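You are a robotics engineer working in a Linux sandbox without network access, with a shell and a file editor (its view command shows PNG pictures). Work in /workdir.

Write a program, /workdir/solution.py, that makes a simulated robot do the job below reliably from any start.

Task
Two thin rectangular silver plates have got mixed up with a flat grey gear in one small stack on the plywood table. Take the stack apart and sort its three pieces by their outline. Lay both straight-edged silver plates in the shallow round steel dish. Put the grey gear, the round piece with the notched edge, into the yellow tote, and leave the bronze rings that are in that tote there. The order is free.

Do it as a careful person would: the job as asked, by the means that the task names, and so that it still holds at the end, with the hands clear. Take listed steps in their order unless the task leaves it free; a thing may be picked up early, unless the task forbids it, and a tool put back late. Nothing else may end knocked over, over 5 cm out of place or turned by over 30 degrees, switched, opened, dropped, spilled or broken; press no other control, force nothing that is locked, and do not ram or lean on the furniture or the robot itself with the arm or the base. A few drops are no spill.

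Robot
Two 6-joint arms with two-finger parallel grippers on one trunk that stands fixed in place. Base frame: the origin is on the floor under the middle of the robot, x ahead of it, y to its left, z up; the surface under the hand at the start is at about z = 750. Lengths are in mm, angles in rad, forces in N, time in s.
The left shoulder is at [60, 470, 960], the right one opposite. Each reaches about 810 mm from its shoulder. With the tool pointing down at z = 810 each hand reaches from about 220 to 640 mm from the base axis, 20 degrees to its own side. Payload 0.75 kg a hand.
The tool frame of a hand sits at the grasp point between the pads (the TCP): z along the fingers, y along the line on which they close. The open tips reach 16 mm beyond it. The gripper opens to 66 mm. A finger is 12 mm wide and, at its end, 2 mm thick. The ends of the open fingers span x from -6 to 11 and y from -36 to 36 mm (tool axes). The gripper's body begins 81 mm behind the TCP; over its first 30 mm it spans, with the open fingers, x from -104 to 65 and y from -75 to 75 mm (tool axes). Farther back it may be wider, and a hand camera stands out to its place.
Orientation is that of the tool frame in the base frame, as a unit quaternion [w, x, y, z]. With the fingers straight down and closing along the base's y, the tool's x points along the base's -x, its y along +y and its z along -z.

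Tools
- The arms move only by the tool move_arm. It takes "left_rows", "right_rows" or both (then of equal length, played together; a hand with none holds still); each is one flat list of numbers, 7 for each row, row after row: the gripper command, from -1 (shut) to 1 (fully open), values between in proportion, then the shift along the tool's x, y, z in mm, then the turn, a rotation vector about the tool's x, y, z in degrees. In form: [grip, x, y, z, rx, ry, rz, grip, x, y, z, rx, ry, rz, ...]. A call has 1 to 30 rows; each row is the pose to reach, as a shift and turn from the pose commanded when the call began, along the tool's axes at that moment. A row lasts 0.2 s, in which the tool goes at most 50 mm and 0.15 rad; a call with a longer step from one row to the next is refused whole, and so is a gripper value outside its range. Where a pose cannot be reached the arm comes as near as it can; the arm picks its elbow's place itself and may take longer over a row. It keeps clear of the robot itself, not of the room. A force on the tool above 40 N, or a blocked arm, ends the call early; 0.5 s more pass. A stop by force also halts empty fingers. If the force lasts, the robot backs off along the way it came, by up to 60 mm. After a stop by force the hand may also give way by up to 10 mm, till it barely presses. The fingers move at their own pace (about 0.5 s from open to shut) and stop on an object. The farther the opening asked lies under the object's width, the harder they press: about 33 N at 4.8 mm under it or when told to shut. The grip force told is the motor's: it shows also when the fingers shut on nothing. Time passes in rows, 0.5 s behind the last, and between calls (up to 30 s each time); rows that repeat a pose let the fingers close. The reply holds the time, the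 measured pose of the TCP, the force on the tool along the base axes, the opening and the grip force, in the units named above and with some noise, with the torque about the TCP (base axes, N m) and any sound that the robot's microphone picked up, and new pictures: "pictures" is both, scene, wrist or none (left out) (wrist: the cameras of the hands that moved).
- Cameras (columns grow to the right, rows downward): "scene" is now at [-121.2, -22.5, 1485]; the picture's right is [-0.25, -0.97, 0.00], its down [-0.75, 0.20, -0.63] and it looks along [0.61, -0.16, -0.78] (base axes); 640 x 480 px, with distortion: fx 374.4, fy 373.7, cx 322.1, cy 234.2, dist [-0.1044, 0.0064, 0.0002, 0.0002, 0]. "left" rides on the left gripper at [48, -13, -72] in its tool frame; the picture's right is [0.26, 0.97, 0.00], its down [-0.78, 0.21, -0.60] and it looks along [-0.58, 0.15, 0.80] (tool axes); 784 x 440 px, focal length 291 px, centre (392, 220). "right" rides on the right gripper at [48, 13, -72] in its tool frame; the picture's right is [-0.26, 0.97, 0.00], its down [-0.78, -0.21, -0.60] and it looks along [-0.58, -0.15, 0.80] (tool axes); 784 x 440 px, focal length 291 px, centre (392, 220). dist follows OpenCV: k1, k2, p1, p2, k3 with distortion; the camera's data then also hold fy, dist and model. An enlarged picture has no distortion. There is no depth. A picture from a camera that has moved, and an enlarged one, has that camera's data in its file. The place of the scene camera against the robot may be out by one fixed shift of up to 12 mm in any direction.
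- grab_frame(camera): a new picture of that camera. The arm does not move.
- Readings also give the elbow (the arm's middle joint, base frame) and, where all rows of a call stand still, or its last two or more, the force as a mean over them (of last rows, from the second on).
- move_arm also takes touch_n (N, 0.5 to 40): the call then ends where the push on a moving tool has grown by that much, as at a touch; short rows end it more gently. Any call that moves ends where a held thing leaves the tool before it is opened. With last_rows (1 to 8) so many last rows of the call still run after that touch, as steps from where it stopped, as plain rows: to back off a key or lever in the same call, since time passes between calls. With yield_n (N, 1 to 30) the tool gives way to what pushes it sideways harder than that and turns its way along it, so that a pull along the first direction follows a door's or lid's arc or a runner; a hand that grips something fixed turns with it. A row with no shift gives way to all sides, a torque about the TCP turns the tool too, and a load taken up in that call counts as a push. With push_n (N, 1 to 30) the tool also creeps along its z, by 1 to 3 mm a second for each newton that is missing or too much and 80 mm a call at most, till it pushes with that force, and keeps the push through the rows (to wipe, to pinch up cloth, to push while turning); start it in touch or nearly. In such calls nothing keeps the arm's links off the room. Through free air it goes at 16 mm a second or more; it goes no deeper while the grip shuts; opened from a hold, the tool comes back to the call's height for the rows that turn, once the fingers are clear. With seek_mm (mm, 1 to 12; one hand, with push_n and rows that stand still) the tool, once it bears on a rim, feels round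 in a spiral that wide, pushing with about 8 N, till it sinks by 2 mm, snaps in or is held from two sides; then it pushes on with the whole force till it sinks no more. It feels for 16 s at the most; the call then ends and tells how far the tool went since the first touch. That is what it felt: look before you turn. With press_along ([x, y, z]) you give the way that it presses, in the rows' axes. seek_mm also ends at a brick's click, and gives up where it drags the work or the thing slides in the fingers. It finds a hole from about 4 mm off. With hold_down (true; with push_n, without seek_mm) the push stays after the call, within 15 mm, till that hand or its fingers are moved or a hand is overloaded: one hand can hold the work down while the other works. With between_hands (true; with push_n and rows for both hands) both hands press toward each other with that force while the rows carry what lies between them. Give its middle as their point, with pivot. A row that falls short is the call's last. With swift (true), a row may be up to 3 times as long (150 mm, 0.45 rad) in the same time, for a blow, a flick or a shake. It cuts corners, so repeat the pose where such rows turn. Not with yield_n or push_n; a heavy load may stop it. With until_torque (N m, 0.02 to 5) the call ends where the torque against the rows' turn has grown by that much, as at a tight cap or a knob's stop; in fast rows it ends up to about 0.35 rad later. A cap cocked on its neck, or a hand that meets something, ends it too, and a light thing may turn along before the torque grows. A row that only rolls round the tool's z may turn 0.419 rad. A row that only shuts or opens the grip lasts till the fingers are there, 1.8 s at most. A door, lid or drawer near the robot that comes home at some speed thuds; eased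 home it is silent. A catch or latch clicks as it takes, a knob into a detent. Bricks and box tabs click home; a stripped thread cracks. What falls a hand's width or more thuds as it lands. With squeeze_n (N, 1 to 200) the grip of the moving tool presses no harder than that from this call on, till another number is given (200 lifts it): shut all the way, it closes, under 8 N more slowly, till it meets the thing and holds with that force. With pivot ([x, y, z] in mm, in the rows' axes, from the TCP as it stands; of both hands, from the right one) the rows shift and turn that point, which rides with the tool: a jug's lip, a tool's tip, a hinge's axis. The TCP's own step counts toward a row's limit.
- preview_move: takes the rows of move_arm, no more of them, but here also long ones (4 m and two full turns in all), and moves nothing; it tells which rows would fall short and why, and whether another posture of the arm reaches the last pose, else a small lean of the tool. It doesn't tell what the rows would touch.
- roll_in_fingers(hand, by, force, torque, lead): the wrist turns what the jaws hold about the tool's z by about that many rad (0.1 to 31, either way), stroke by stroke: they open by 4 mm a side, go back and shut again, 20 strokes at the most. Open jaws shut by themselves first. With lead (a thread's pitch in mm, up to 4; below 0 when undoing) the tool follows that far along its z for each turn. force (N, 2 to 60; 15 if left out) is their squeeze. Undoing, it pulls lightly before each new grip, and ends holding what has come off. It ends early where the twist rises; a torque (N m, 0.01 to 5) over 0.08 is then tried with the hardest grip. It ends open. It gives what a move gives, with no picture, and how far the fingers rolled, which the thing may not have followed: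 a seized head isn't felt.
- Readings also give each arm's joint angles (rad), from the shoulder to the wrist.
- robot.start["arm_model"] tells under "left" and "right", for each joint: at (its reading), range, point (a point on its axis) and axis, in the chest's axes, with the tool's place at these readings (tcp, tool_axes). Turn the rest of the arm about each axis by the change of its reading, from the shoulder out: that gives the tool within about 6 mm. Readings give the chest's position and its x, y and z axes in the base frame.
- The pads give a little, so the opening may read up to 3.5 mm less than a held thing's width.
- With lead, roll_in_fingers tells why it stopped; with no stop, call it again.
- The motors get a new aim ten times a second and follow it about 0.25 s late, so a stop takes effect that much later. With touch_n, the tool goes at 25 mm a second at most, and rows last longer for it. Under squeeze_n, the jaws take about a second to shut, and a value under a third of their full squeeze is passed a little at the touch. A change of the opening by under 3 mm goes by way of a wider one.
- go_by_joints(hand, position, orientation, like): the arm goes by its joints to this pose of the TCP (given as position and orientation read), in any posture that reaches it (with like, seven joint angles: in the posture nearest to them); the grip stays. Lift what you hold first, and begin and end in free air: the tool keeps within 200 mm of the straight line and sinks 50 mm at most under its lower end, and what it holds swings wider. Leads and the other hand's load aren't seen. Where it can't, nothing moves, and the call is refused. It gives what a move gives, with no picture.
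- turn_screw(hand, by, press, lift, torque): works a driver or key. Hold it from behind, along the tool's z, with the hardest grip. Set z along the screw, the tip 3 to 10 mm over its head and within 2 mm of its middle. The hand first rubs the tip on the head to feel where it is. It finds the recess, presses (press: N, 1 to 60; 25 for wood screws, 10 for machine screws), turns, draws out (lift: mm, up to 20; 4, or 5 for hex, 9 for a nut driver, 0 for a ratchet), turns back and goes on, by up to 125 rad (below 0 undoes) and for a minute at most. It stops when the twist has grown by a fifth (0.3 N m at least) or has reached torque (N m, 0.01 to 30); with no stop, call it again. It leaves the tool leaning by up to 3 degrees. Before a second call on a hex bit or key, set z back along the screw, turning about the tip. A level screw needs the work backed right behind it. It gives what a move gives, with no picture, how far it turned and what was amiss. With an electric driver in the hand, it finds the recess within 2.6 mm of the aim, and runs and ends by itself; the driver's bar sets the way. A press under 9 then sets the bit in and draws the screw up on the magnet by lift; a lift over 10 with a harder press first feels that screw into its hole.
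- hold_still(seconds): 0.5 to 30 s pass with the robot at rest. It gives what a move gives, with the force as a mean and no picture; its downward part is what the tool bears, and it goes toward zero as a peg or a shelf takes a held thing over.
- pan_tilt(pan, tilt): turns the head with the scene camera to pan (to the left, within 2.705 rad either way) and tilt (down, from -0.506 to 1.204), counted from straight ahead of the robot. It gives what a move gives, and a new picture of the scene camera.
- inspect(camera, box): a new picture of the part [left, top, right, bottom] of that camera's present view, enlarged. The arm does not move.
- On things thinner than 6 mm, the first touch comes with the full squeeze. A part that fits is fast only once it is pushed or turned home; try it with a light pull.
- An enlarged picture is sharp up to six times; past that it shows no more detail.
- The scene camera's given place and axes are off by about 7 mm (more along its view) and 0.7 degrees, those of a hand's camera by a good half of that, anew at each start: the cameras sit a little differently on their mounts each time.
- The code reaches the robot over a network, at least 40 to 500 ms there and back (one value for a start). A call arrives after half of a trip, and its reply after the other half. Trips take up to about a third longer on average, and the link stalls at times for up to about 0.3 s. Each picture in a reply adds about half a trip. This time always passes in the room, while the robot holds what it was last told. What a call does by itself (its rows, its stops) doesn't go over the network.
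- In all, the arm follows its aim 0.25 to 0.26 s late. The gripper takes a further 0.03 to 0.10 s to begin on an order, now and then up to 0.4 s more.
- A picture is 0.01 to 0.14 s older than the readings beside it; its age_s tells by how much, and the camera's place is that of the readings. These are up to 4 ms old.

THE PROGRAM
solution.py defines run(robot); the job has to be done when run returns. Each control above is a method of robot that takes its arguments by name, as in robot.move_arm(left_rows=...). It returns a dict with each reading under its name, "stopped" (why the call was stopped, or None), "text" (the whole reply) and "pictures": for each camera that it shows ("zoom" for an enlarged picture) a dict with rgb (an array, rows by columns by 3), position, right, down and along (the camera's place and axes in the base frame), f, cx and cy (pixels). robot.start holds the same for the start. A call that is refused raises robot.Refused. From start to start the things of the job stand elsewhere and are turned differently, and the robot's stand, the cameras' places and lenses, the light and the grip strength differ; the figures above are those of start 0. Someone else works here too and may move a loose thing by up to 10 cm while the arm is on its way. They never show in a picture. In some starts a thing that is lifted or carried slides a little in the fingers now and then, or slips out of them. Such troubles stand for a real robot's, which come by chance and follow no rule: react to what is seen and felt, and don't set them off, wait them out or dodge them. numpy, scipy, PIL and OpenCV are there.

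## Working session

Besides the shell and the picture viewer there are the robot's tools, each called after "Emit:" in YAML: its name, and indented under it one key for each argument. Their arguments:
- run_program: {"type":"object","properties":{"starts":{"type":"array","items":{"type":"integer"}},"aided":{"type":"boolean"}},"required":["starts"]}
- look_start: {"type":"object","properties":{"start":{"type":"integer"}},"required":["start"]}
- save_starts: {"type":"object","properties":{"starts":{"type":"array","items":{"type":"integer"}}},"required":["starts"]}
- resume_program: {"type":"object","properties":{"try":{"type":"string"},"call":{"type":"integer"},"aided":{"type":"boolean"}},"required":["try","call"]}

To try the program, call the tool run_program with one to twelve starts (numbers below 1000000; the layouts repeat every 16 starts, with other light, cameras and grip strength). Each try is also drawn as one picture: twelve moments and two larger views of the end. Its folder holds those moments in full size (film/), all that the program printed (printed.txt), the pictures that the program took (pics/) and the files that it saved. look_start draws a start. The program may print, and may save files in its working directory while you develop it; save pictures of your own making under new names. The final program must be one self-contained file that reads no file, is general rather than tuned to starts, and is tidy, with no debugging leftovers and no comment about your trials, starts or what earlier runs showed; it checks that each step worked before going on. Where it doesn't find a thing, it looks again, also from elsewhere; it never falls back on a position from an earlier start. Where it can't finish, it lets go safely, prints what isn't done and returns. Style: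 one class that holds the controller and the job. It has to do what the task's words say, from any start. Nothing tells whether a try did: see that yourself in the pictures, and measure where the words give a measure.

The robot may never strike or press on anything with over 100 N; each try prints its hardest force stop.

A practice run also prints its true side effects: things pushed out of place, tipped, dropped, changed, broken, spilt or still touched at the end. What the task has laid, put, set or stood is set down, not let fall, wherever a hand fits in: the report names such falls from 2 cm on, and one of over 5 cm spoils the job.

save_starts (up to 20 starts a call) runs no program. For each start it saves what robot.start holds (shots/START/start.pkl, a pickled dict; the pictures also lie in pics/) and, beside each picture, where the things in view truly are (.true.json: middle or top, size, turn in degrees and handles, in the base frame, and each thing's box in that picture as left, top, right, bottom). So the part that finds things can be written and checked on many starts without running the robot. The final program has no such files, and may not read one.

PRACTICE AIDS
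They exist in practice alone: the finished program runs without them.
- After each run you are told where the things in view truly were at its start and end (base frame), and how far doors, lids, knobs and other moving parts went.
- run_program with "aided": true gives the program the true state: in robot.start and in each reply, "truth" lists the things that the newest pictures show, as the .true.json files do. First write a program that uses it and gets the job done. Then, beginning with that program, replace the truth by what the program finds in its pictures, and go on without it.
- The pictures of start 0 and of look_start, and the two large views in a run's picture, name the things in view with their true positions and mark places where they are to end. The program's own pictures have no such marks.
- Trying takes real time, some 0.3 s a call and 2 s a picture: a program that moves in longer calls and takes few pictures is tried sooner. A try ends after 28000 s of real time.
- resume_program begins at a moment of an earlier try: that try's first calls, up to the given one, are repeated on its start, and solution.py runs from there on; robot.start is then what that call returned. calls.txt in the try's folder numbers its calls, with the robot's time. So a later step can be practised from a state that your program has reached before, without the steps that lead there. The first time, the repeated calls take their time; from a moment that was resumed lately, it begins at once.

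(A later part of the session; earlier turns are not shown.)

View /workdir/m0.png

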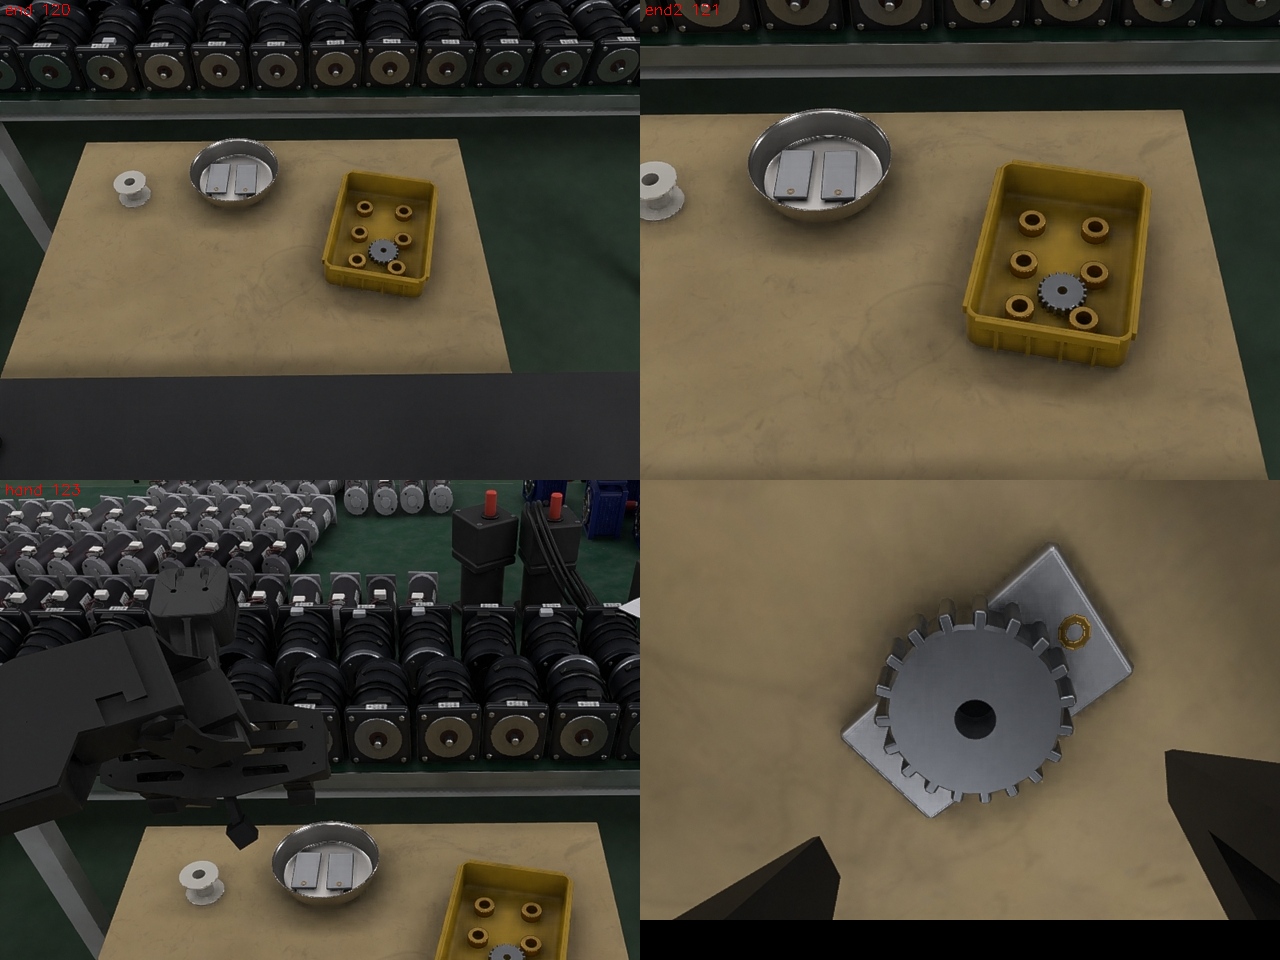

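```bash
cd /workdir && ls -la . dev runs && cat dev/core.py
```

```text
.:
total 3548
drwxr-xr-x  7 agent agent    4096 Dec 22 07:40 .
drwxr-xr-x 22 root  root     4096 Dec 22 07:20 ..
drwxr-xr-x  2 agent agent    4096 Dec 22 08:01 dev
-rw-r--r--  1 agent agent 1476973 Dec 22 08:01 m0.png
-rw-r--r--  1 agent agent 2099855 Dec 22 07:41 m1.png
drwxr-xr-x  2 agent agent    4096 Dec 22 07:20 pics
drwxr-xr-x  9 agent agent    4096 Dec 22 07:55 runs
drwxr-xr-x 18 agent agent    4096 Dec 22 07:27 shots
-rw-r--r--  1 agent agent   22428 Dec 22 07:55 solution.py
drwxr-xr-x  3 agent agent    4096 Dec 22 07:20 start0

dev:
total 92
drwxr-xr-x 2 agent agent  4096 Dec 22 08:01 .
drwxr-xr-x 7 agent agent  4096 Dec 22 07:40 ..
-rw-r--r-- 1 agent agent  4575 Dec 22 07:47 arm.py
-rw-r--r-- 1 agent agent  1620 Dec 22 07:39 base.py
-rw-r--r-- 1 agent agent  4461 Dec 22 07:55 collect.py
-rw-r--r-- 1 agent agent 17558 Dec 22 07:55 core.py
-rw-r--r-- 1 agent agent  1746 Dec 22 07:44 kin.py
-rw-r--r-- 1 agent agent   545 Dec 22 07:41 mont.py
-rw-r--r-- 1 agent agent   409 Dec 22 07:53 rec.py
-rw-r--r-- 1 agent agent  1122 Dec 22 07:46 t1.py
-rw-r--r-- 1 agent agent  1754 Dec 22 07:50 t2.py
-rw-r--r-- 1 agent agent  1018 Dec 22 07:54 t3.py
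-rw-r--r-- 1 agent agent   829 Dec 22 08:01 t4.py
-rw-r--r-- 1 agent agent  1500 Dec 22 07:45 tips.py
-rw-r--r-- 1 agent agent   726 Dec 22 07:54 views.py
-rw-r--r-- 1 agent agent  4762 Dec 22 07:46 vis.py

runs:
total 36
drwxr-xr-x 9 agent agent 4096 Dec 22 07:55 .
drwxr-xr-x 7 agent agent 4096 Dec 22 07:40 ..
drwxr-xr-x 4 agent agent 4096 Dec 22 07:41 002_start0
drwxr-xr-x 4 agent agent 4096 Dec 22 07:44 003_start1
drwxr-xr-x 4 agent agent 4096 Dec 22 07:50 004_start3
drwxr-xr-x 4 agent agent 4096 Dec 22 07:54 005_start0
drwxr-xr-x 4 agent agent 4096 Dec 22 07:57 006_start0
drwxr-xr-x 4 agent agent 4096 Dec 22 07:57 006_start3
drwxr-xr-x 4 agent agent 4096 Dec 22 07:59 006_start9
import itertools

import cv2
import numpy as np
from scipy import ndimage as ndi
from scipy.optimize import least_squares
from scipy.spatial.transform import Rotation

HANDS = ("left", "right")
JOINTS = [0, 1, 3, 4, 5, 6]
UP = np.array([0.0, 0.0, 1.0])
DOWN = np.diag([-1.0, 1.0, -1.0])
TIP = np.array([1.35, 0.0, 16.0])
OPEN = 66.0
TABLE = 750.0
CORNERS = np.array([[1, 1, 0], [-1, 1, 0], [-1, -1, 0], [1, -1, 0]]) / 2
PLATE_FACE = np.array([69.4, 35.4, 0.0])


def turn(vector):
    return cv2.Rodrigues(np.asarray(vector, float))[0]


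def turn_of(matrix):
    return Rotation.from_matrix(matrix).as_rotvec()


def spin(angle):
    return turn([0.0, 0.0, angle])


def unit(v):
    return v / np.linalg.norm(v, axis=-1, keepdims=True)


def project(view, points):
    c = (np.asarray(points, float) - view["eye"]) @ view["axes"].T
    return c[..., :2] / np.maximum(c[..., 2:], 1e-3) * view["f"] + view["centre"]


def on_plane(view, pixels, z):
    uv = (np.asarray(pixels, float) - view["centre"]) / view["f"]
    rays = np.concatenate([uv, np.ones_like(uv[..., :1])], -1) @ view["axes"]
    return view["eye"] + rays * (z - view["eye"][2]) / rays[..., 2:]


def sample(image, pixels):
    return ndi.map_coordinates(image, [pixels[..., 1], pixels[..., 0]], order=1, cval=np.nan)


def off_line(a, b, points):
    d = unit(b - a)
    return (points - a) @ [d[1], -d[0]]


def falling_edges(image, a, b, outward, reach, keep):
    """Straight edges near the line a-b at which the image falls: (strength, points), best first."""
    t = np.linspace(0.06, 0.94, 30)
    along = unit(b - a)
    normal = np.array([along[1], -along[0]])
    normal *= np.sign(normal @ outward)
    s = np.arange(-reach - 3, reach + 3.1, 0.5)
    grid = (a + t[:, None] * (b - a))[:, None] + s[:, None] * normal
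    profile = np.mean([sample(image, grid + w * along) for w in (-1, 0, 1)], 0)
    fall = np.zeros_like(profile)
    fall[:, 2:-2] = np.nan_to_num(profile[:, :-4] - profile[:, 4:])
    slopes = np.arange(-1, 1.001, 1 / np.ceil(min(reach, 0.12 * np.linalg.norm(b - a))))
    shear = np.rint(2 * min(reach, 0.12 * np.linalg.norm(b - a)) * slopes[:, None] * (t - 0.5)).astype(int)
    index = np.clip(np.arange(len(s)) + shear[:, :, None], 0, len(s) - 1)
    rows = np.arange(len(t))
    score = (np.sign(fall) * np.sqrt(np.abs(fall)))[rows[:, None], index].mean(1)
    best = score.max(0)
    peaks = np.flatnonzero((best == ndi.maximum_filter1d(best, 9)) & (best > max(0.35 * best.max(), 1e-3)))
    edges = []
    for peak in peaks[np.argsort(-best[peaks])][:keep]:
        window = np.clip(index[score[:, peak].argmax(), :, peak, None] + np.arange(-3, 4), 1, len(s) - 2)
        at = window[rows, fall[rows[:, None], window].argmax(1)]
        y0, y1, y2 = (fall[rows, at + k] for k in (-1, 0, 1))
        good = (y0 > 0) & (y2 > 0) & (y1 >= y0) & (y1 >= y2) & (y1 > 0.3 * np.percentile(y1, 80))
        if good.sum() >= 5:
            fine = 0.25 * (y0 - y2) / np.minimum(y0 - 2 * y1 + y2, -1e-9)
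            edges.append((best[peak], (grid[rows, at] + fine[:, None] * normal)[good]))
    return edges


def finger_edges(opening):
    """The outline of both fingertips as the hand camera sees it: (from, to, a point inside)."""
    edges = []
    for side in (-1, 1):
        y = side * opening / 2
        near, far = np.array([6.2, y, 16]), np.array([-3.5, y, 16])
        outer = near + [0, side * 1.6, 0]
        inside = np.array([3.0, y, 8])
        edges += [(outer, outer + [1.8, side * 2.9, -8], inside), (near, far, inside), (far, far + [-1.5, 0, -8], inside)]
    return edges


def add_colours(view, wood=None):
    """Adds maps that do not depend on the colour cast: they compare each pixel with the plywood."""
    rgb = cv2.GaussianBlur(view["rgb"].astype(np.float32), (0, 0), 0.8)
    warm = (rgb[..., 0] + rgb[..., 1]) / 2
    ratio = (rgb[..., 2] + 1) / (warm + 1)
    woody = (ratio > 0.45) & (ratio < 0.84) & (warm > 45) & (rgb[..., 0] > 0.92 * rgb[..., 1])
    if woody.mean() > 0.1 or wood is None:
        wood = float(np.median(ratio[woody])) if woody.any() else 0.63
    level = np.median(warm[woody]) if woody.mean() > 0.02 else max(np.percentile(warm, 70), 45)
    view.update(wood=wood, blue=ratio / wood, light=warm / level, grey=(rgb[..., 2] - wood * warm) / level)
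    dark = ndi.binary_opening((view["light"] < 0.33) & (view["blue"] > 0.75), iterations=4)
    view["hidden"] = ndi.binary_dilation(dark, iterations=4)
    return view


def fit_mount(view, opening):
    """How far the hand camera (view, in the tool frame) sits off its given place; None if unclear."""
    image = -np.log(cv2.GaussianBlur(view["rgb"].max(2).astype(np.float32), (0, 0), 0.8) + 10)
    edges = finger_edges(opening)
    t = np.linspace(0.1, 0.9, 6)[:, None]
    points = np.concatenate([a + t * (b - a) for a, b, _ in edges])
    normals = []
    for a, b, inside in edges:
        a, b, inside = project(view, [a, b, inside])
        d = unit(b - a)
        normals.append(np.array([d[1], -d[0]]) * -np.sign(off_line(a, b, inside)))
    step = np.repeat(normals, len(t), 0) * view["f"] / 130
    shifts = np.array(list(itertools.product(np.arange(-11, 11.1, 0.8), repeat=3)))
    pixels = project(view, points - shifts[:, None])
    soft = cv2.GaussianBlur(image, (0, 0), view["f"] / 290)
    contrast = np.nan_to_num(sample(soft, pixels - step) - sample(soft, pixels + step))
    shift = shifts[np.minimum(contrast, 0.8).mean(1).argmax()]
    for reach in (view["f"] / 90, 3):
        found = [falling_edges(-np.exp(-image), *project(view, [a - shift, b - shift]), n, reach, 1)
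                 for (a, b, _), n in zip(edges, normals)]
        if not all(found):
            return None

        def misfit(x):
            return np.concatenate([off_line(*project(view, [a - x, b - x]), f[0][1])
                                   for (a, b, _), f in zip(edges, found)])

        fit = least_squares(misfit, shift, loss="soft_l1", f_scale=0.5)
        shift = fit.x
    return shift, np.median(np.abs(fit.fun))


def plate_corners(x):
    """Corners of a plate's upper face; x is its middle, its yaw, and its tilt about x and y."""
    return x[:3] + (CORNERS * PLATE_FACE) @ (turn([x[4], x[5], 0]) @ spin(x[3])).T


def fit_plate(view, middle, yaw, reach=7.0, lean=0.08):
    """The pose of a plate's upper face from its four edges, and the misfit in mm; None if unclear."""
    image = np.where(view["hidden"], np.nan, view["grey"])
    x = np.r_[middle, yaw, 0.0, 0.0]
    scale = view["f"] / ((x[:3] - view["eye"]) @ view["axes"][2])
    steps = np.diag([0.1, 0.1, 0.1, 1e-3, 1e-3, 1e-3])

    def misfit(x, edges):
        c = project(view, plate_corners(x))
        return np.concatenate([off_line(c[i], c[(i + 1) % 4], e) / scale for i, e in enumerate(edges)]
                              + [x[4:] * 0.05 / lean])

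    def ends(points):
        mid = points.mean(0)
        d = np.linalg.svd(points - mid)[2][0]
        return mid + np.outer([-1, 1], d) * np.std((points - mid) @ d)

    for pixels, keep in ((reach * scale, 3), (max(0.7 * scale, 2), 1)):
        c = project(view, plate_corners(x))
        found = [falling_edges(image, c[i], c[(i + 1) % 4], c[i] + c[(i + 1) % 4] - 2 * c.mean(0), pixels, keep)
                 for i in range(4)]
        if not all(found):
            return None
        choices = []
        for edges in itertools.product(*[[(s / f[0][0], p, ends(p)) for s, p in f] for f in found]):
            y, short = x.copy(), [e[2] for e in edges]
            for _ in range(3):
                r = misfit(y, short)
                jacobian = np.array([misfit(y + d, short) - r for d in steps]).T
                y -= np.linalg.lstsq(jacobian, r, rcond=None)[0] @ steps
            cost = np.linalg.norm(misfit(y, short)) - 0.25 * sum(e[0] for e in edges)
            choices.append((cost, y, [e[1] for e in edges]))
        _, x, edges = min(choices, key=lambda choice: choice[0])
        fit = least_squares(misfit, x, args=(edges,), loss="soft_l1", f_scale=0.1, x_scale=np.diag(steps))
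        x = fit.x
    return x, float(np.mean(np.abs(fit.fun[:-2]))), sum(len(e) for e in edges)


class Interrupted(Exception):
    """A move ended before its goal."""


class Arm:
    def __init__(self, robot):
        self.robot = robot
        self.state = dict(robot.start)
        self.model, self.command, self.grip, self.lag, self.droop, self.camera = {}, {}, {}, {}, {}, {}
        self.wood = {}
        chest = np.array(self.state["chest position"])
        for hand in HANDS:
            m = self.state["arm_model"][hand]
            self.model[hand] = dict(
                at=np.array(m["at"])[JOINTS], range=np.array(m["range"])[JOINTS],
                point=np.array(m["point"])[JOINTS] + chest, axis=unit(np.array(m["axis"])[JOINTS]),
                tcp=np.array(m["tcp"]) + chest, tool=turn(turn_of(np.array(m["tool_axes"]).T)))
            self.command[hand] = position, axes = self.read_pose(hand)
            self.grip[hand] = 1.0
            self.lag[hand] = np.array([[-3.5, 4, 0, -4, -8, -4], [2.5, 45, 22, 4, 8, 4]]) / 1000
            self.droop[hand] = np.eye(3)
            picture = self.state["pictures"][hand]
            self.camera[hand] = dict(eye=(picture["position"] - position) @ axes, shift=np.zeros(3),
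                                     axes=np.array([picture[k] for k in ("right", "down", "along")]) @ axes)

    # ---- kinematics

    def read_pose(self, hand):
        w, x, y, z = self.state[hand + "_orientation"]
        return np.array(self.state[hand + "_position"], float), Rotation.from_quat([x, y, z, w]).as_matrix()

    def forward(self, hand, q):
        m = self.model[hand]
        rotation, shift, axes, points = np.eye(3), np.zeros(3), [], []
        for axis, point, angle in zip(m["axis"], m["point"], q - m["at"]):
            axes.append(rotation @ axis)
            points.append(rotation @ point + shift)
            joint = turn(axis * angle)
            rotation, shift = rotation @ joint, shift + rotation @ (point - joint @ point)
        tcp = rotation @ m["tcp"] + shift
        return tcp, rotation @ m["tool"], np.hstack([np.cross(axes, tcp - np.array(points)), axes]).T

    def inverse(self, hand, position, axes, q):
        q = np.array(q, float)
        for _ in range(40):
            p, a, jacobian = self.forward(hand, q)
            error = np.r_[position - p, turn_of(axes @ a.T)]
            if np.abs(error * [1, 1, 1, 500, 500, 500]).max() < 0.03:
                return q
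            step = np.linalg.lstsq(jacobian, error, rcond=None)[0]
            q += step / max(1, np.abs(step).max() / 0.3)
        return None

    def joints(self, hand):
        return self.inverse(hand, *self.read_pose(hand), np.array(self.state[hand + "_joint angles"])[JOINTS])

    def heading(self, hand, point):
        d = point - self.model[hand]["point"][1]
        return spin(np.arctan2(d[1], d[0]))

    def tilt(self, hand, point):
        """The turn from the hand's read to its true orientation; it swings round with the arm."""
        heading = self.heading(hand, point)
        return heading @ self.droop[hand] @ heading.T

    def pose(self, hand):
        """The point between the fingertips, and the hand's true axes."""
        position, axes = self.read_pose(hand)
        tip = position + axes @ TIP
        return tip, self.tilt(hand, tip) @ axes

    def level(self, hand, up):
        """Corrects the hand's tilt, given where its camera sees the vertical."""
        tip, _ = self.pose(hand)
        heading = self.heading(hand, tip)
        self.droop[hand] = heading.T @ turn(np.cross(up, UP)) @ heading @ self.droop[hand]

    # ---- motion

    def note(self, reply):
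        self.state.update(reply)
        return reply

    def send(self, hand, poses):
        steps, (p0, a0) = [], self.command[hand]
        for p, a in poses:
            w = turn_of(a0.T @ a)
            n = int(max(np.linalg.norm(p - p0) / 45, np.linalg.norm(w) / 0.14)) + 1
            steps += [(p0 + (p - p0) * i / n, a0 @ turn(w * i / n)) for i in range(1, n + 1)]
            p0, a0 = p, a
        for first in range(0, len(steps), 30):
            p0, a0 = self.command[hand]
            rows = [float(v) for p, a in steps[first:first + 30]
                    for v in (self.grip[hand], *((p - p0) @ a0), *np.degrees(turn_of(a0.T @ a)))]
            reply = self.note(self.robot.move_arm(**{hand + "_rows": rows}, pictures="none"))
            if reply["stopped"]:
                self.command[hand] = self.read_pose(hand)
                raise Interrupted(reply["stopped"])
            self.command[hand] = steps[first:first + 30][-1]

    def move(self, hand, tip, axes=None, speed=25.0, learn=True):
        """Takes the fingertips along a straight line, leading each joint by its friction."""
        tip = np.array(tip, float)
        axes = self.tilt(hand, tip).T @ (self.pose(hand)[1] if axes is None else axes)
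        p0, a0 = self.read_pose(hand)
        line, swing = tip - (p0 + a0 @ TIP), turn_of(axes @ a0.T)
        q0 = q = self.joints(hand)
        aim = self.inverse(hand, *self.command[hand], q)
        lag, way, poses = self.lag[hand], np.zeros(6), []
        n = int(max(np.linalg.norm(line) / speed, np.linalg.norm(swing) / 0.08)) + 3
        for u in (1 - np.cos(np.pi * np.arange(1, n + 1) / n)) / 2:
            a = turn(swing * u) @ a0
            goal = self.inverse(hand, p0 + a0 @ TIP + u * line - a @ TIP, a, q)
            if goal is None:
                raise Interrupted("out of reach")
            moving = np.abs(goal - q) > 0.001
            way, q = np.where(moving, np.sign(goal - q), way), np.where(moving, goal, q)
            wanted = np.where(way == 0, aim, goal - np.where(way > 0, lag[0], lag[1]))
            jump = np.abs(wanted - aim - (goal - q0)).max() if not poses else 0
            poses += [self.forward(hand, aim + (wanted - aim) * k)[:2] for k in ((0.5, 0.8, 1) if jump > 0.012 else (1,))]
            aim = wanted
        self.send(hand, poses + poses[-1:])
        q = self.joints(hand)
        print('      way',way.astype(int),'e',((q-aim)*1000).round())
        if learn:
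            news = np.clip(q - aim - np.where(way > 0, lag[0], lag[1]), -0.012, 0.012) * (way * (q - q0) > 0.003)
            lag += news * np.where(way > 0, [[0.7], [0.3]], [[0.3], [0.7]])
        return self.pose(hand)[0] - tip

    def park(self, hand):
        """Takes the hand out of the scene camera's view; this also tells the pose it is commanded to."""
        position = self.model[hand]["point"][1] * [1, 0.9, 1] + [190, 0, 90]
        self.note(self.robot.go_by_joints(hand=hand, position=position.tolist(), orientation=[0.0, 0.0, 1.0, 0.0]))
        self.command[hand] = position, DOWN

    def feel_down(self, hand, lowest, step=2.5):
        """Lowers the fingertips in small steps till they bear on something or reach the lowest height."""
        z, stuck = self.pose(hand)[0][2], 0
        while z > lowest and stuck < 2:
            position, axes = self.command[hand]
            self.send(hand, [(position - UP * step * k, axes) for k in (0.5, 1)])
            before, z = z, self.pose(hand)[0][2]
            stuck = stuck + 1 if before - z < 0.3 * step else 0
            print('   feel',round(z,1),self.state[hand+'_contact_force'])
        return z

    def jaws(self, hand, opening, rows=3):
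        self.grip[hand] = float(np.clip(2 * opening / OPEN - 1, -1, 1))
        self.send(hand, [self.command[hand]] * rows)
        return self.state[hand + "_opening"]

    # ---- cameras

    def picture(self, camera, box=None):
        if box is None:
            picture = self.robot.grab_frame(camera=camera)["pictures"][camera]
        else:
            picture = self.robot.inspect(camera=camera, box=[int(v) for v in box])["pictures"]["zoom"]
        view = dict(rgb=picture["rgb"], f=picture["f"], centre=np.array([picture["cx"], picture["cy"]]),
                    eye=np.array(picture["position"]), axes=np.array([picture[k] for k in ("right", "down", "along")]))
        if camera in HANDS:
            mount = self.camera[camera]
            axes = turn(turn_of(view["axes"].T @ mount["axes"]))
            tip = view["eye"] + axes @ (TIP - mount["eye"])
            axes = self.tilt(camera, tip) @ axes
            view.update(tip=tip, tool=axes, axes=mount["axes"] @ axes.T,
                        eye=tip + axes @ (mount["eye"] + mount["shift"] - TIP))
        self.wood[camera] = add_colours(view, self.wood.get(camera))["wood"]
        return view

    def close_up(self, hand, points):
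        """A picture of the hand camera, enlarged to these points."""
        tip, axes = self.pose(hand)
        mount, first = self.camera[hand], self.robot.start["pictures"][hand]
        pixels = project(dict(eye=tip + axes @ (mount["eye"] + mount["shift"] - TIP), axes=mount["axes"] @ axes.T,
                              f=first["f"], centre=[first["cx"], first["cy"]]), points)
        size = np.array(first["rgb"].shape[1::-1])
        low = np.clip(pixels.min(0), 0, size - 80)
        return self.picture(hand, [*low, *np.clip(pixels.max(0), low + 80, size)])

    def calibrate(self, hand):
        """Finds the hand camera's true place from where it sees the open fingertips."""
        mount = self.camera[hand]
        view = self.picture(hand, [225, 80, 560, 268])
        found = fit_mount({**view, "eye": mount["eye"], "axes": mount["axes"]}, self.state[hand + "_opening"])
        if found is not None:
            mount["shift"] = found[0]
        return found
```

```bash
cd /workdir && cat dev/rec.py dev/collect.py dev/views.py dev/mont.py; ls shots/0 shots/0/pics; cat shots/0/pics/000_scene.true.json | head -80
```

```text
class Recorder:
    def __init__(s, robot):
        s.robot = robot; s.start = robot.start; s.Refused = robot.Refused; s.log = []
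    def __getattr__(s, name):
        def call(**kw):
            r = getattr(s.robot, name)(**kw); s.log.append((name, kw, r)); return r
        return call
    def save(s, extra=None):
        import pickle
        pickle.dump((s.start, s.log, extra), open('log.pkl', 'wb'))
def run(robot):
    np.set_printoptions(precision=1,suppress=True,linewidth=200)
    robot=Recorder(robot); x=Arm(robot); views=[]
    T=robot.start['truth']; T=T['things'] if isinstance(T,dict) else T
    def keep(tag,v): views.append((tag,{k:v[k] for k in('rgb','f','centre','eye','axes','tip','tool') if k in v},len(robot.log))); return v
    def go(h,p,R=None,**kw):
        e=x.move(h,p,R,**kw); print(' go',h,x.state['time'],np.array(p),'err',e,'F',x.state[h+'_contact_force'],x.state[h+'_opening']); return e
    def park(h): go(h,x.pose(h)[0]*[1,1,0]+[0,0,max(900,x.pose(h)[0][2])]); x.park(h)
    def survey(tag):
        keep(tag,x.picture('scene',[130,130,510,345])); t=robot.log[-1][2]['truth']; return t['things'] if isinstance(t,dict) else t
    def find(T,n): return sorted([t for t in T if t['name']==n],key=lambda t:t['centre'][0])
    def lean(h,p):
        d=np.array(p)-x.model[h]['point'][1]; d[2]=0; r=np.linalg.norm(d); a=np.arcsin(max(0,r-585)/216)
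        return turn(np.cross(d/r,UP)*a)
    try:
        for h in HANDS: x.park(h)
        x.note(robot.pan_tilt(pan=0.0,tilt=0.9))
        for n,(kind,top) in enumerate((('plate',772),('gear',767),('plate',755))):
            T=survey('survey'); c=np.array(find(T,'spur gear' if n<2 else 'lot plate')[0]['centre']); c[2]=top
            if n==2: c=np.array(min(find(T,'lot plate'),key=lambda t:np.linalg.norm(np.array(t['centre'])-c0))['centre']); c[2]=top
            c0=c.copy()
            v=views[-1][1]; p=robot.start['pictures']['scene']; u=(project(v,c)-v['centre'])/v['f']*p['f']+[p['cx'],p['cy']]
            keep('scene_piece',x.picture('scene',[u[0]-54,u[1]-40,u[0]+54,u[1]+40]))
            if n==1:
                u=(project(v,find(T,'odd parts tote')[0]['centre'])-v['centre'])/v['f']*p['f']+[p['cx'],p['cy']]
                keep('scene_tote',x.picture('scene',[u[0]-80,u[1]-60,u[0]+80,u[1]+60]))
            h='left' if kind=='plate' else 'right'; yaw=0.0
            if kind=='gear':
                d=c-x.model[h]['point'][1]; R=lean(h,c)@spin(np.arctan2(d[1],d[0]))@DOWN
            else: R=DOWN
            go(h,c+[0,0,110],R,speed=35); go(h,c+[0,0,70],R)
            if n<2: print('mount',x.calibrate(h))
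            for k,above in enumerate((35,12,None)):
                v=keep(kind+str(k),x.close_up(h,c+CORNERS*(100 if k else 120)))
                f=fit_plate(v,c-[0,0,12*(kind=='gear')],yaw,reach=12 if k==0 else 4); print('fit',f and (f[0][:3],np.degrees(f[0][3:]),round(f[1],3),f[2]))
                y=f[0]; up=turn([y[4],y[5],0])@UP; x.level(h,up); c=v['tip']+turn(np.cross(up,UP))@(y[:3]-v['tip'])+[0,0,0.3+12*(kind=='gear')]; yaw=y[3]
                if kind=='plate': R=spin(yaw)@DOWN
                print('  c',c,'droop',np.degrees(turn_of(x.droop[h])))
                if k==1: x.jaws(h,43 if kind=='plate' else 62)
                if above: go(h,c+[0,0,above],R,speed=8)
            go(h,c-[0,0,3 if kind=='plate' else 7],R,speed=5,learn=False); print('depth',c[2]-x.feel_down(h,c[2]-7.5))
            keep('down',x.picture(h))
            print('shut',x.jaws(h,0,5),x.state[h+'_grasp_force'])
            go(h,c+[0,0,25],R,speed=6); keep('lifted',x.picture(h))
            go(h,[c[0],c[1],830],R,speed=10)
            T=survey('carry'); g=find(T,'steel parts dish' if kind=='plate' else 'odd parts tote')[0]; p=np.array(g['centre'])
            if kind=='plate':
                p=p+[0,21 if n==0 else -21,0]; R=lean(h,p)@DOWN
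            else:
                A=spin(np.radians(g['yaw'])); p=min((p+A[:,1]*s*29 for s in(-1,1)),key=lambda p:np.linalg.norm(p-x.model[h]['point'][1]))
                d=p-x.model[h]['point'][1]; az=np.arctan2(d[1],d[0]); a=np.radians(g['yaw']); a+=np.round((az-a)/(np.pi/2))*np.pi/2; R=lean(h,p)@spin(a)@DOWN
            p[2]=830; go(h,p,R); keep('over_'+kind,x.picture(h)); survey('scene_over')
            p[2]=795; go(h,p,R,speed=8); keep('mid_'+kind,x.picture(h))
            p[2]=772; go(h,p,R,speed=6,learn=False); keep('low_'+kind,x.picture(h)); print('floor',x.feel_down(h,742,3)-(c[2]-top+750))
            x.jaws(h,42 if kind=='plate' else 55); keep('released',x.picture(h))
            p[2]=850; go(h,p,R,speed=12); x.jaws(h,66); keep('after_'+kind,x.picture(h))
            park(h)
        survey('end'); keep('end2',x.picture('scene',[200,150,440,300]))
        go('left',[330,150,1100],turn([0,np.radians(-35),0])@DOWN); keep('hand',x.picture('scene',[120,20,420,245]))
    finally: robot.save(views)
import sys,pickle,cv2,numpy as np
# views.py run cols scale [tags]
run,cols,sc=sys.argv[1],int(sys.argv[2]),float(sys.argv[3]); tags=sys.argv[4:]
st,log,views=pickle.load(open(f'/workdir/runs/{run}/log.pkl','rb')); ims=[]
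for t,v,n in views:
    if tags and not any(t.startswith(x) for x in tags): continue
    i=cv2.resize(np.ascontiguousarray(v['rgb'][...,::-1]),None,fx=sc,fy=sc,interpolation=cv2.INTER_AREA); cv2.putText(i,f'{t} {n}',(4,14),0,0.5,(0,0,255),1); ims.append(i)
H=max(i.shape[0] for i in ims);W=max(i.shape[1] for i in ims)
M=np.zeros((H*((len(ims)+cols-1)//cols),W*cols,3),np.uint8)
for n,i in enumerate(ims): M[n//cols*H:n//cols*H+i.shape[0],n%cols*W:n%cols*W+i.shape[1]]=i
cv2.imwrite('/workdir/m0.png',M)
import sys,cv2,numpy as np
# mont.py out cols scale files...
out,cols,sc=sys.argv[1],int(sys.argv[2]),float(sys.argv[3])
ims=[]
for f in sys.argv[4:]:
    i=cv2.imread(f); i=cv2.resize(i,None,fx=sc,fy=sc,interpolation=cv2.INTER_AREA); cv2.putText(i,f.split('/')[-1][:-4],(4,14),0,0.5,(0,0,255),1); ims.append(i)
H=max(i.shape[0] for i in ims);W=max(i.shape[1] for i in ims)
M=np.zeros((H*((len(ims)+cols-1)//cols),W*cols,3),np.uint8)
for n,i in enumerate(ims): M[n//cols*H:n//cols*H+i.shape[0],n%cols*W:n%cols*W+i.shape[1]]=i
cv2.imwrite(out,M)
shots/0:
pics
start.pkl

shots/0/pics:
000_left.json
000_left.png
000_left.true.json
000_right.json
000_right.png
000_right.true.json
000_scene.json
000_scene.png
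000_scene.true.json
{"time_s": 0.0, "things": [{"name": "lot plate", "centre": [290.0, -50.0, 769.0], "size": [70.0, 36.0, 5.0], "yaw": 0.0, "tilt": 0, "foot_top_z": [767.0, 772.0], "box": [278, 285, 301, 317]}, {"name": "steel parts dish", "centre": [430.0, 30.0, 771.0], "size": [150.0, 146.0, 42.0], "yaw": 0.0, "tilt": 0, "foot_top_z": [750.0, 792.0], "box": [210, 227, 274, 283]}, {"name": "spur gear", "centre": [290.0, -50.0, 761.0], "size": [48.0, 48.0, 12.0], "yaw": 0.0, "tilt": 0, "foot_top_z": [755.0, 767.0], "box": [278, 293, 301, 310]}, {"name": "odd parts tote", "centre": [498.0, -182.0, 775.0], "size": [150.0, 200.0, 50.0], "yaw": -147.0, "tilt": 0, "foot_top_z": [750.0, 800.0], "box": [275, 178, 370, 260]}, {"name": "lot plate", "centre": [290.0, -50.0, 752.0], "size": [70.0, 36.0, 5.0], "yaw": 0.0, "tilt": 0, "foot_top_z": [750.0, 755.0], "box": [284, 313, 302, 320]}, {"name": "bronze bush", "centre": [468.0, -201.0, 760.0], "size": [28.0, 28.0, 12.0], "yaw": -152.0, "tilt": 0, "foot_top_z": [754.0, 766.0], "box": [328, 222, 340, 233]}, {"name": "bronze bush", "centre": [438.0, -156.0, 760.0], "size": [28.0, 28.0, 12.0], "yaw": -160.0, "tilt": 0, "foot_top_z": [754.0, 766.0], "box": [313, 235, 325, 247]}, {"name": "bronze bush", "centre": [503.0, -245.0, 760.0], "size": [28.0, 28.0, 12.0], "yaw": -162.0, "tilt": 0, "foot_top_z": [754.0, 766.0], "box": [341, 209, 351, 221]}, {"name": "bronze bush", "centre": [490.0, -117.0, 760.0], "size": [28.0, 28.0, 12.0], "yaw": -127.0, "tilt": 0, "foot_top_z": [754.0, 766.0], "box": [294, 222, 305, 234]}, {"name": "bronze bush", "centre": [527.0, -163.0, 760.0], "size": [28.0, 28.0, 12.0], "yaw": -170.0, "tilt": 0, "foot_top_z": [754.0, 766.0], "box": [308, 209, 319, 220]}, {"name": "bronze bush", "centre": [555.0, -213.0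, 760.0], "size": [28.0, 28.0, 12.0], "yaw": -123.0, "tilt": 0, "foot_top_z": [754.0, 766.0], "box": [324, 198, 334, 208]}, {"name": "coil bobbin", "centre": [550.0, 180.0, 768.0], "size": [54.0, 54.0, 36.0], "yaw": 0.0, "tilt": 0, "foot_top_z": [750.0, 786.0], "box": [167, 221, 193, 247]}]}
```

```bash
cd /workdir && python dev/views.py 006_start9 4 0.6 && cat runs/006_start9/printed.txt | grep -v 'way\|feel' | head -120
```

```text
 go left 9.2 [290. 100. 882.] err [-0.1 -1.3  3.7] F [-8.1, 12.8, -1.6] 66.1
 go left 11.2 [290. 100. 842.] err [ 0.5 -0.4 -1.6] F [0.8, -2.0, 7.4] 66.1
mount (array([ 6.7,  1.8, -6.9]), np.float64(0.5657257308666183))
fit (array([290.3,  93.1, 769.5]), array([-2.1, -2.1, -1.9]), 0.057, 120)
  c [287.9  95.7 769.7] droop [-0.5  2.8 -0. ]
 go left 14.0 [287.9  95.7 804.7] err [ 0.4  0.4 -1.6] F [2.5, -2.4, 5.8] 66.1
fit (array([288.9,  94.6, 770.3]), array([-2.1,  0.2,  0.6]), 0.036, 120)
  c [289.3  94.4 770.7] droop [-0.1  2.3  0. ]
 go left 17.4 [289.3  94.4 782.7] err [ 0.7 -3.4  2.6] F [-7.4, 10.4, 5.7] 42.9
fit (array([289.8,  94.4, 771.2]), array([-2.1,  0. ,  0.3]), 0.034, 120)
  c [289.8  94.4 771.5] droop [0.1 2.1 0. ]
 go left 19.6 [289.8  94.4 768.5] err [-0.6  0.5  0.5] F [1.3, -2.5, 10.5] 43.2
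depth 2.5635385601993903
shut 34.7 32.8
 go left 26.3 [289.8  94.4 796.5] err [ 1.6 -0.5  0.7] F [1.1, -1.7, -9.6] 34.7
 go left 28.5 [289.8  94.4 830. ] err [ 0.3  1.1 -0.2] F [0.9, -0.6, -9.5] 34.7
 go left 32.7 [574. 177. 830.] err [-0.4  1.7 -2.8] F [-23.7, 13.9, -0.9] 34.7
 go left 35.3 [574. 177. 795.] err [-2.9  0.8 -7.8] F [9.5, -5.0, 2.0] 34.7
 go left 37.2 [574. 177. 772.] err [-0.5  0.1  2.7] F [-21.7, 13.4, 3.3] 34.7
floor 15.706365980171995
 go left 48.3 [574. 177. 850.] err [0.4 0.2 0.1] F [-2.6, 1.0, -7.2] 41.8
 go left 51.5 [574.6 177.4 900. ] err [0.3 0.4 2.1] F [-27.7, 14.5, -4.6] 65.9
 go right 59.6 [291.  96. 877.] err [-0.   0.7  0.6] F [-11.0, -27.8, -3.0] 66.1
 go right 61.7 [291.  96. 837.] err [-0.2 -0.8 -2.3] F [12.3, 26.0, -2.1] 66.1
mount (array([ 3.4,  0.2, -4. ]), np.float64(0.7175575068152525))
fit (array([298.8,  97.2, 746.7]), array([ 1.7, -3.1, -4.1]), 0.034, 89)
  c [292.5 102.  759. ] droop [ 5.  -1.3 -0. ]
 go right 65.1 [292.5 102.  794. ] err [-0.5  0.6  5.5] F [-2.7, -8.2, 3.6] 66.1
fit (array([293.7, 101.2, 747.9]), array([ 1.7,  0.5, -0.3]), 0.052, 90)
  c [293.4 100.8 760.2] droop [ 5.1 -0.8 -0. ]
 go right 69.0 [293.4 100.8 772.2] err [ 1.9 -0.9 -4.1] F [6.6, 14.4, -6.2] 62.2
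fit (array([293. , 100.5, 748.8]), array([2.2, 0.1, 0.5]), 0.041, 85)
  c [293.2 100.5 761.1] droop [ 4.6 -0.9 -0. ]
 go right 71.4 [293.2 100.5 754.1] err [1.6 3.2 2.7] F [-4.7, -11.9, 4.7] 62.2
depth 8.753096345023096
shut 44.1 32.8
 go right 77.3 [293.2 100.5 786.1] err [-0.   0.8 -0.1] F [-1.6, -6.1, -9.0] 44.1
 go right 80.1 [293.2 100.5 830. ] err [-1.3  1.7 -0.1] F [5.4, 15.6, -7.1] 44.1
 go right 83.7 [417.6 -81.  830. ] err [-0.9  0.3  0.5] F [15.5, 19.2, -5.6] 44.1
 go right 86.7 [417.6 -81.  795. ] err [0.9 1.2 0. ] F [1.4, 1.8, 4.0] 44.1
 go right 88.9 [417.6 -81.  772. ] err [-0.  -0.1 -0.6] F [0.7, 2.5, 4.2] 44.1
floor 18.151703524924528
 go right 98.7 [417.6 -81.  850. ] err [0.  1.3 3.6] F [0.9, -2.2, -7.4] 54.9
 go right 101.9 [417.4 -79.2 900. ] err [0.1 0.6 0.9] F [-0.5, -0.5, -8.1] 66.0
 go left 107.8 [291.  99. 865.] err [-0.1  0.   5.1] F [-6.0, 11.6, 2.2] 65.9
 go left 109.4 [291.  99. 825.] err [ 0.7 -0.2  1.4] F [1.2, -1.7, 6.3] 65.9
fit (array([289.7,  93.6, 752.5]), array([-2.2,  0.3, -0.5]), 0.038, 120)
  c [289.   93.2 752.9] droop [-0.5  2.1  0. ]
 go left 111.8 [289.   93.2 787.9] err [1.2 0.5 0.7] F [1.5, -0.7, 6.1] 65.9
fit (array([290. ,  92.8, 753.4]), array([-2.2, -0.3,  0.5]), 0.029, 120)
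  c [290.3  93.  753.7] droop [0.1 2.1 0. ]
 go left 115.3 [290.3  93.  765.7] err [ 0.5 -0.2  0.5] F [-0.4, -0.8, 5.9] 42.8
fit (array([290.4,  92.8, 753.9]), array([-2.2,  0.2,  0.1]), 0.028, 120)
  c [290.5  92.7 754.2] droop [0.1 1.9 0. ]
 go left 117.3 [290.5  92.7 751.2] err [ 0.6 -1.   1.3] F [-7.1, 9.6, 8.2] 43.2
depth 1.8471151481876404
shut 34.7 33.0
 go left 123.9 [290.5  92.7 779.2] err [ 0.4 -1.7  1.3] F [1.8, -2.5, -10.7] 35.0
 go left 126.3 [290.5  92.7 830. ] err [-0.4 -0.5  0.9] F [1.3, 0.1, -10.6] 35.0
 go left 130.5 [574. 135. 830.] err [-1.9  0.1 -3.8] F [-26.3, 16.3, 0.0] 35.0
 go left 132.9 [574. 135. 795.] err [-0.4  1.1 -1. ] F [2.3, -1.7, 5.5] 35.0
 go left 135.1 [574. 135. 772.] err [-0.5  0.7 -1.2] F [-13.4, 9.2, 5.4] 35.0
floor 19.017107502249814
 go left 144.3 [574. 135. 850.] err [-0.6  0.4 -6.5] F [0.9, -1.0, -8.3] 41.6
 go left 147.7 [573.9 134.6 900. ] err [-0.3  0.6  0. ] F [-27.5, 16.8, -5.6] 65.7
 go left 154.7 [ 330  150 1100] err [-1.1 -0.2  6. ] F [-3.8, 11.9, -6.6] 65.7
```

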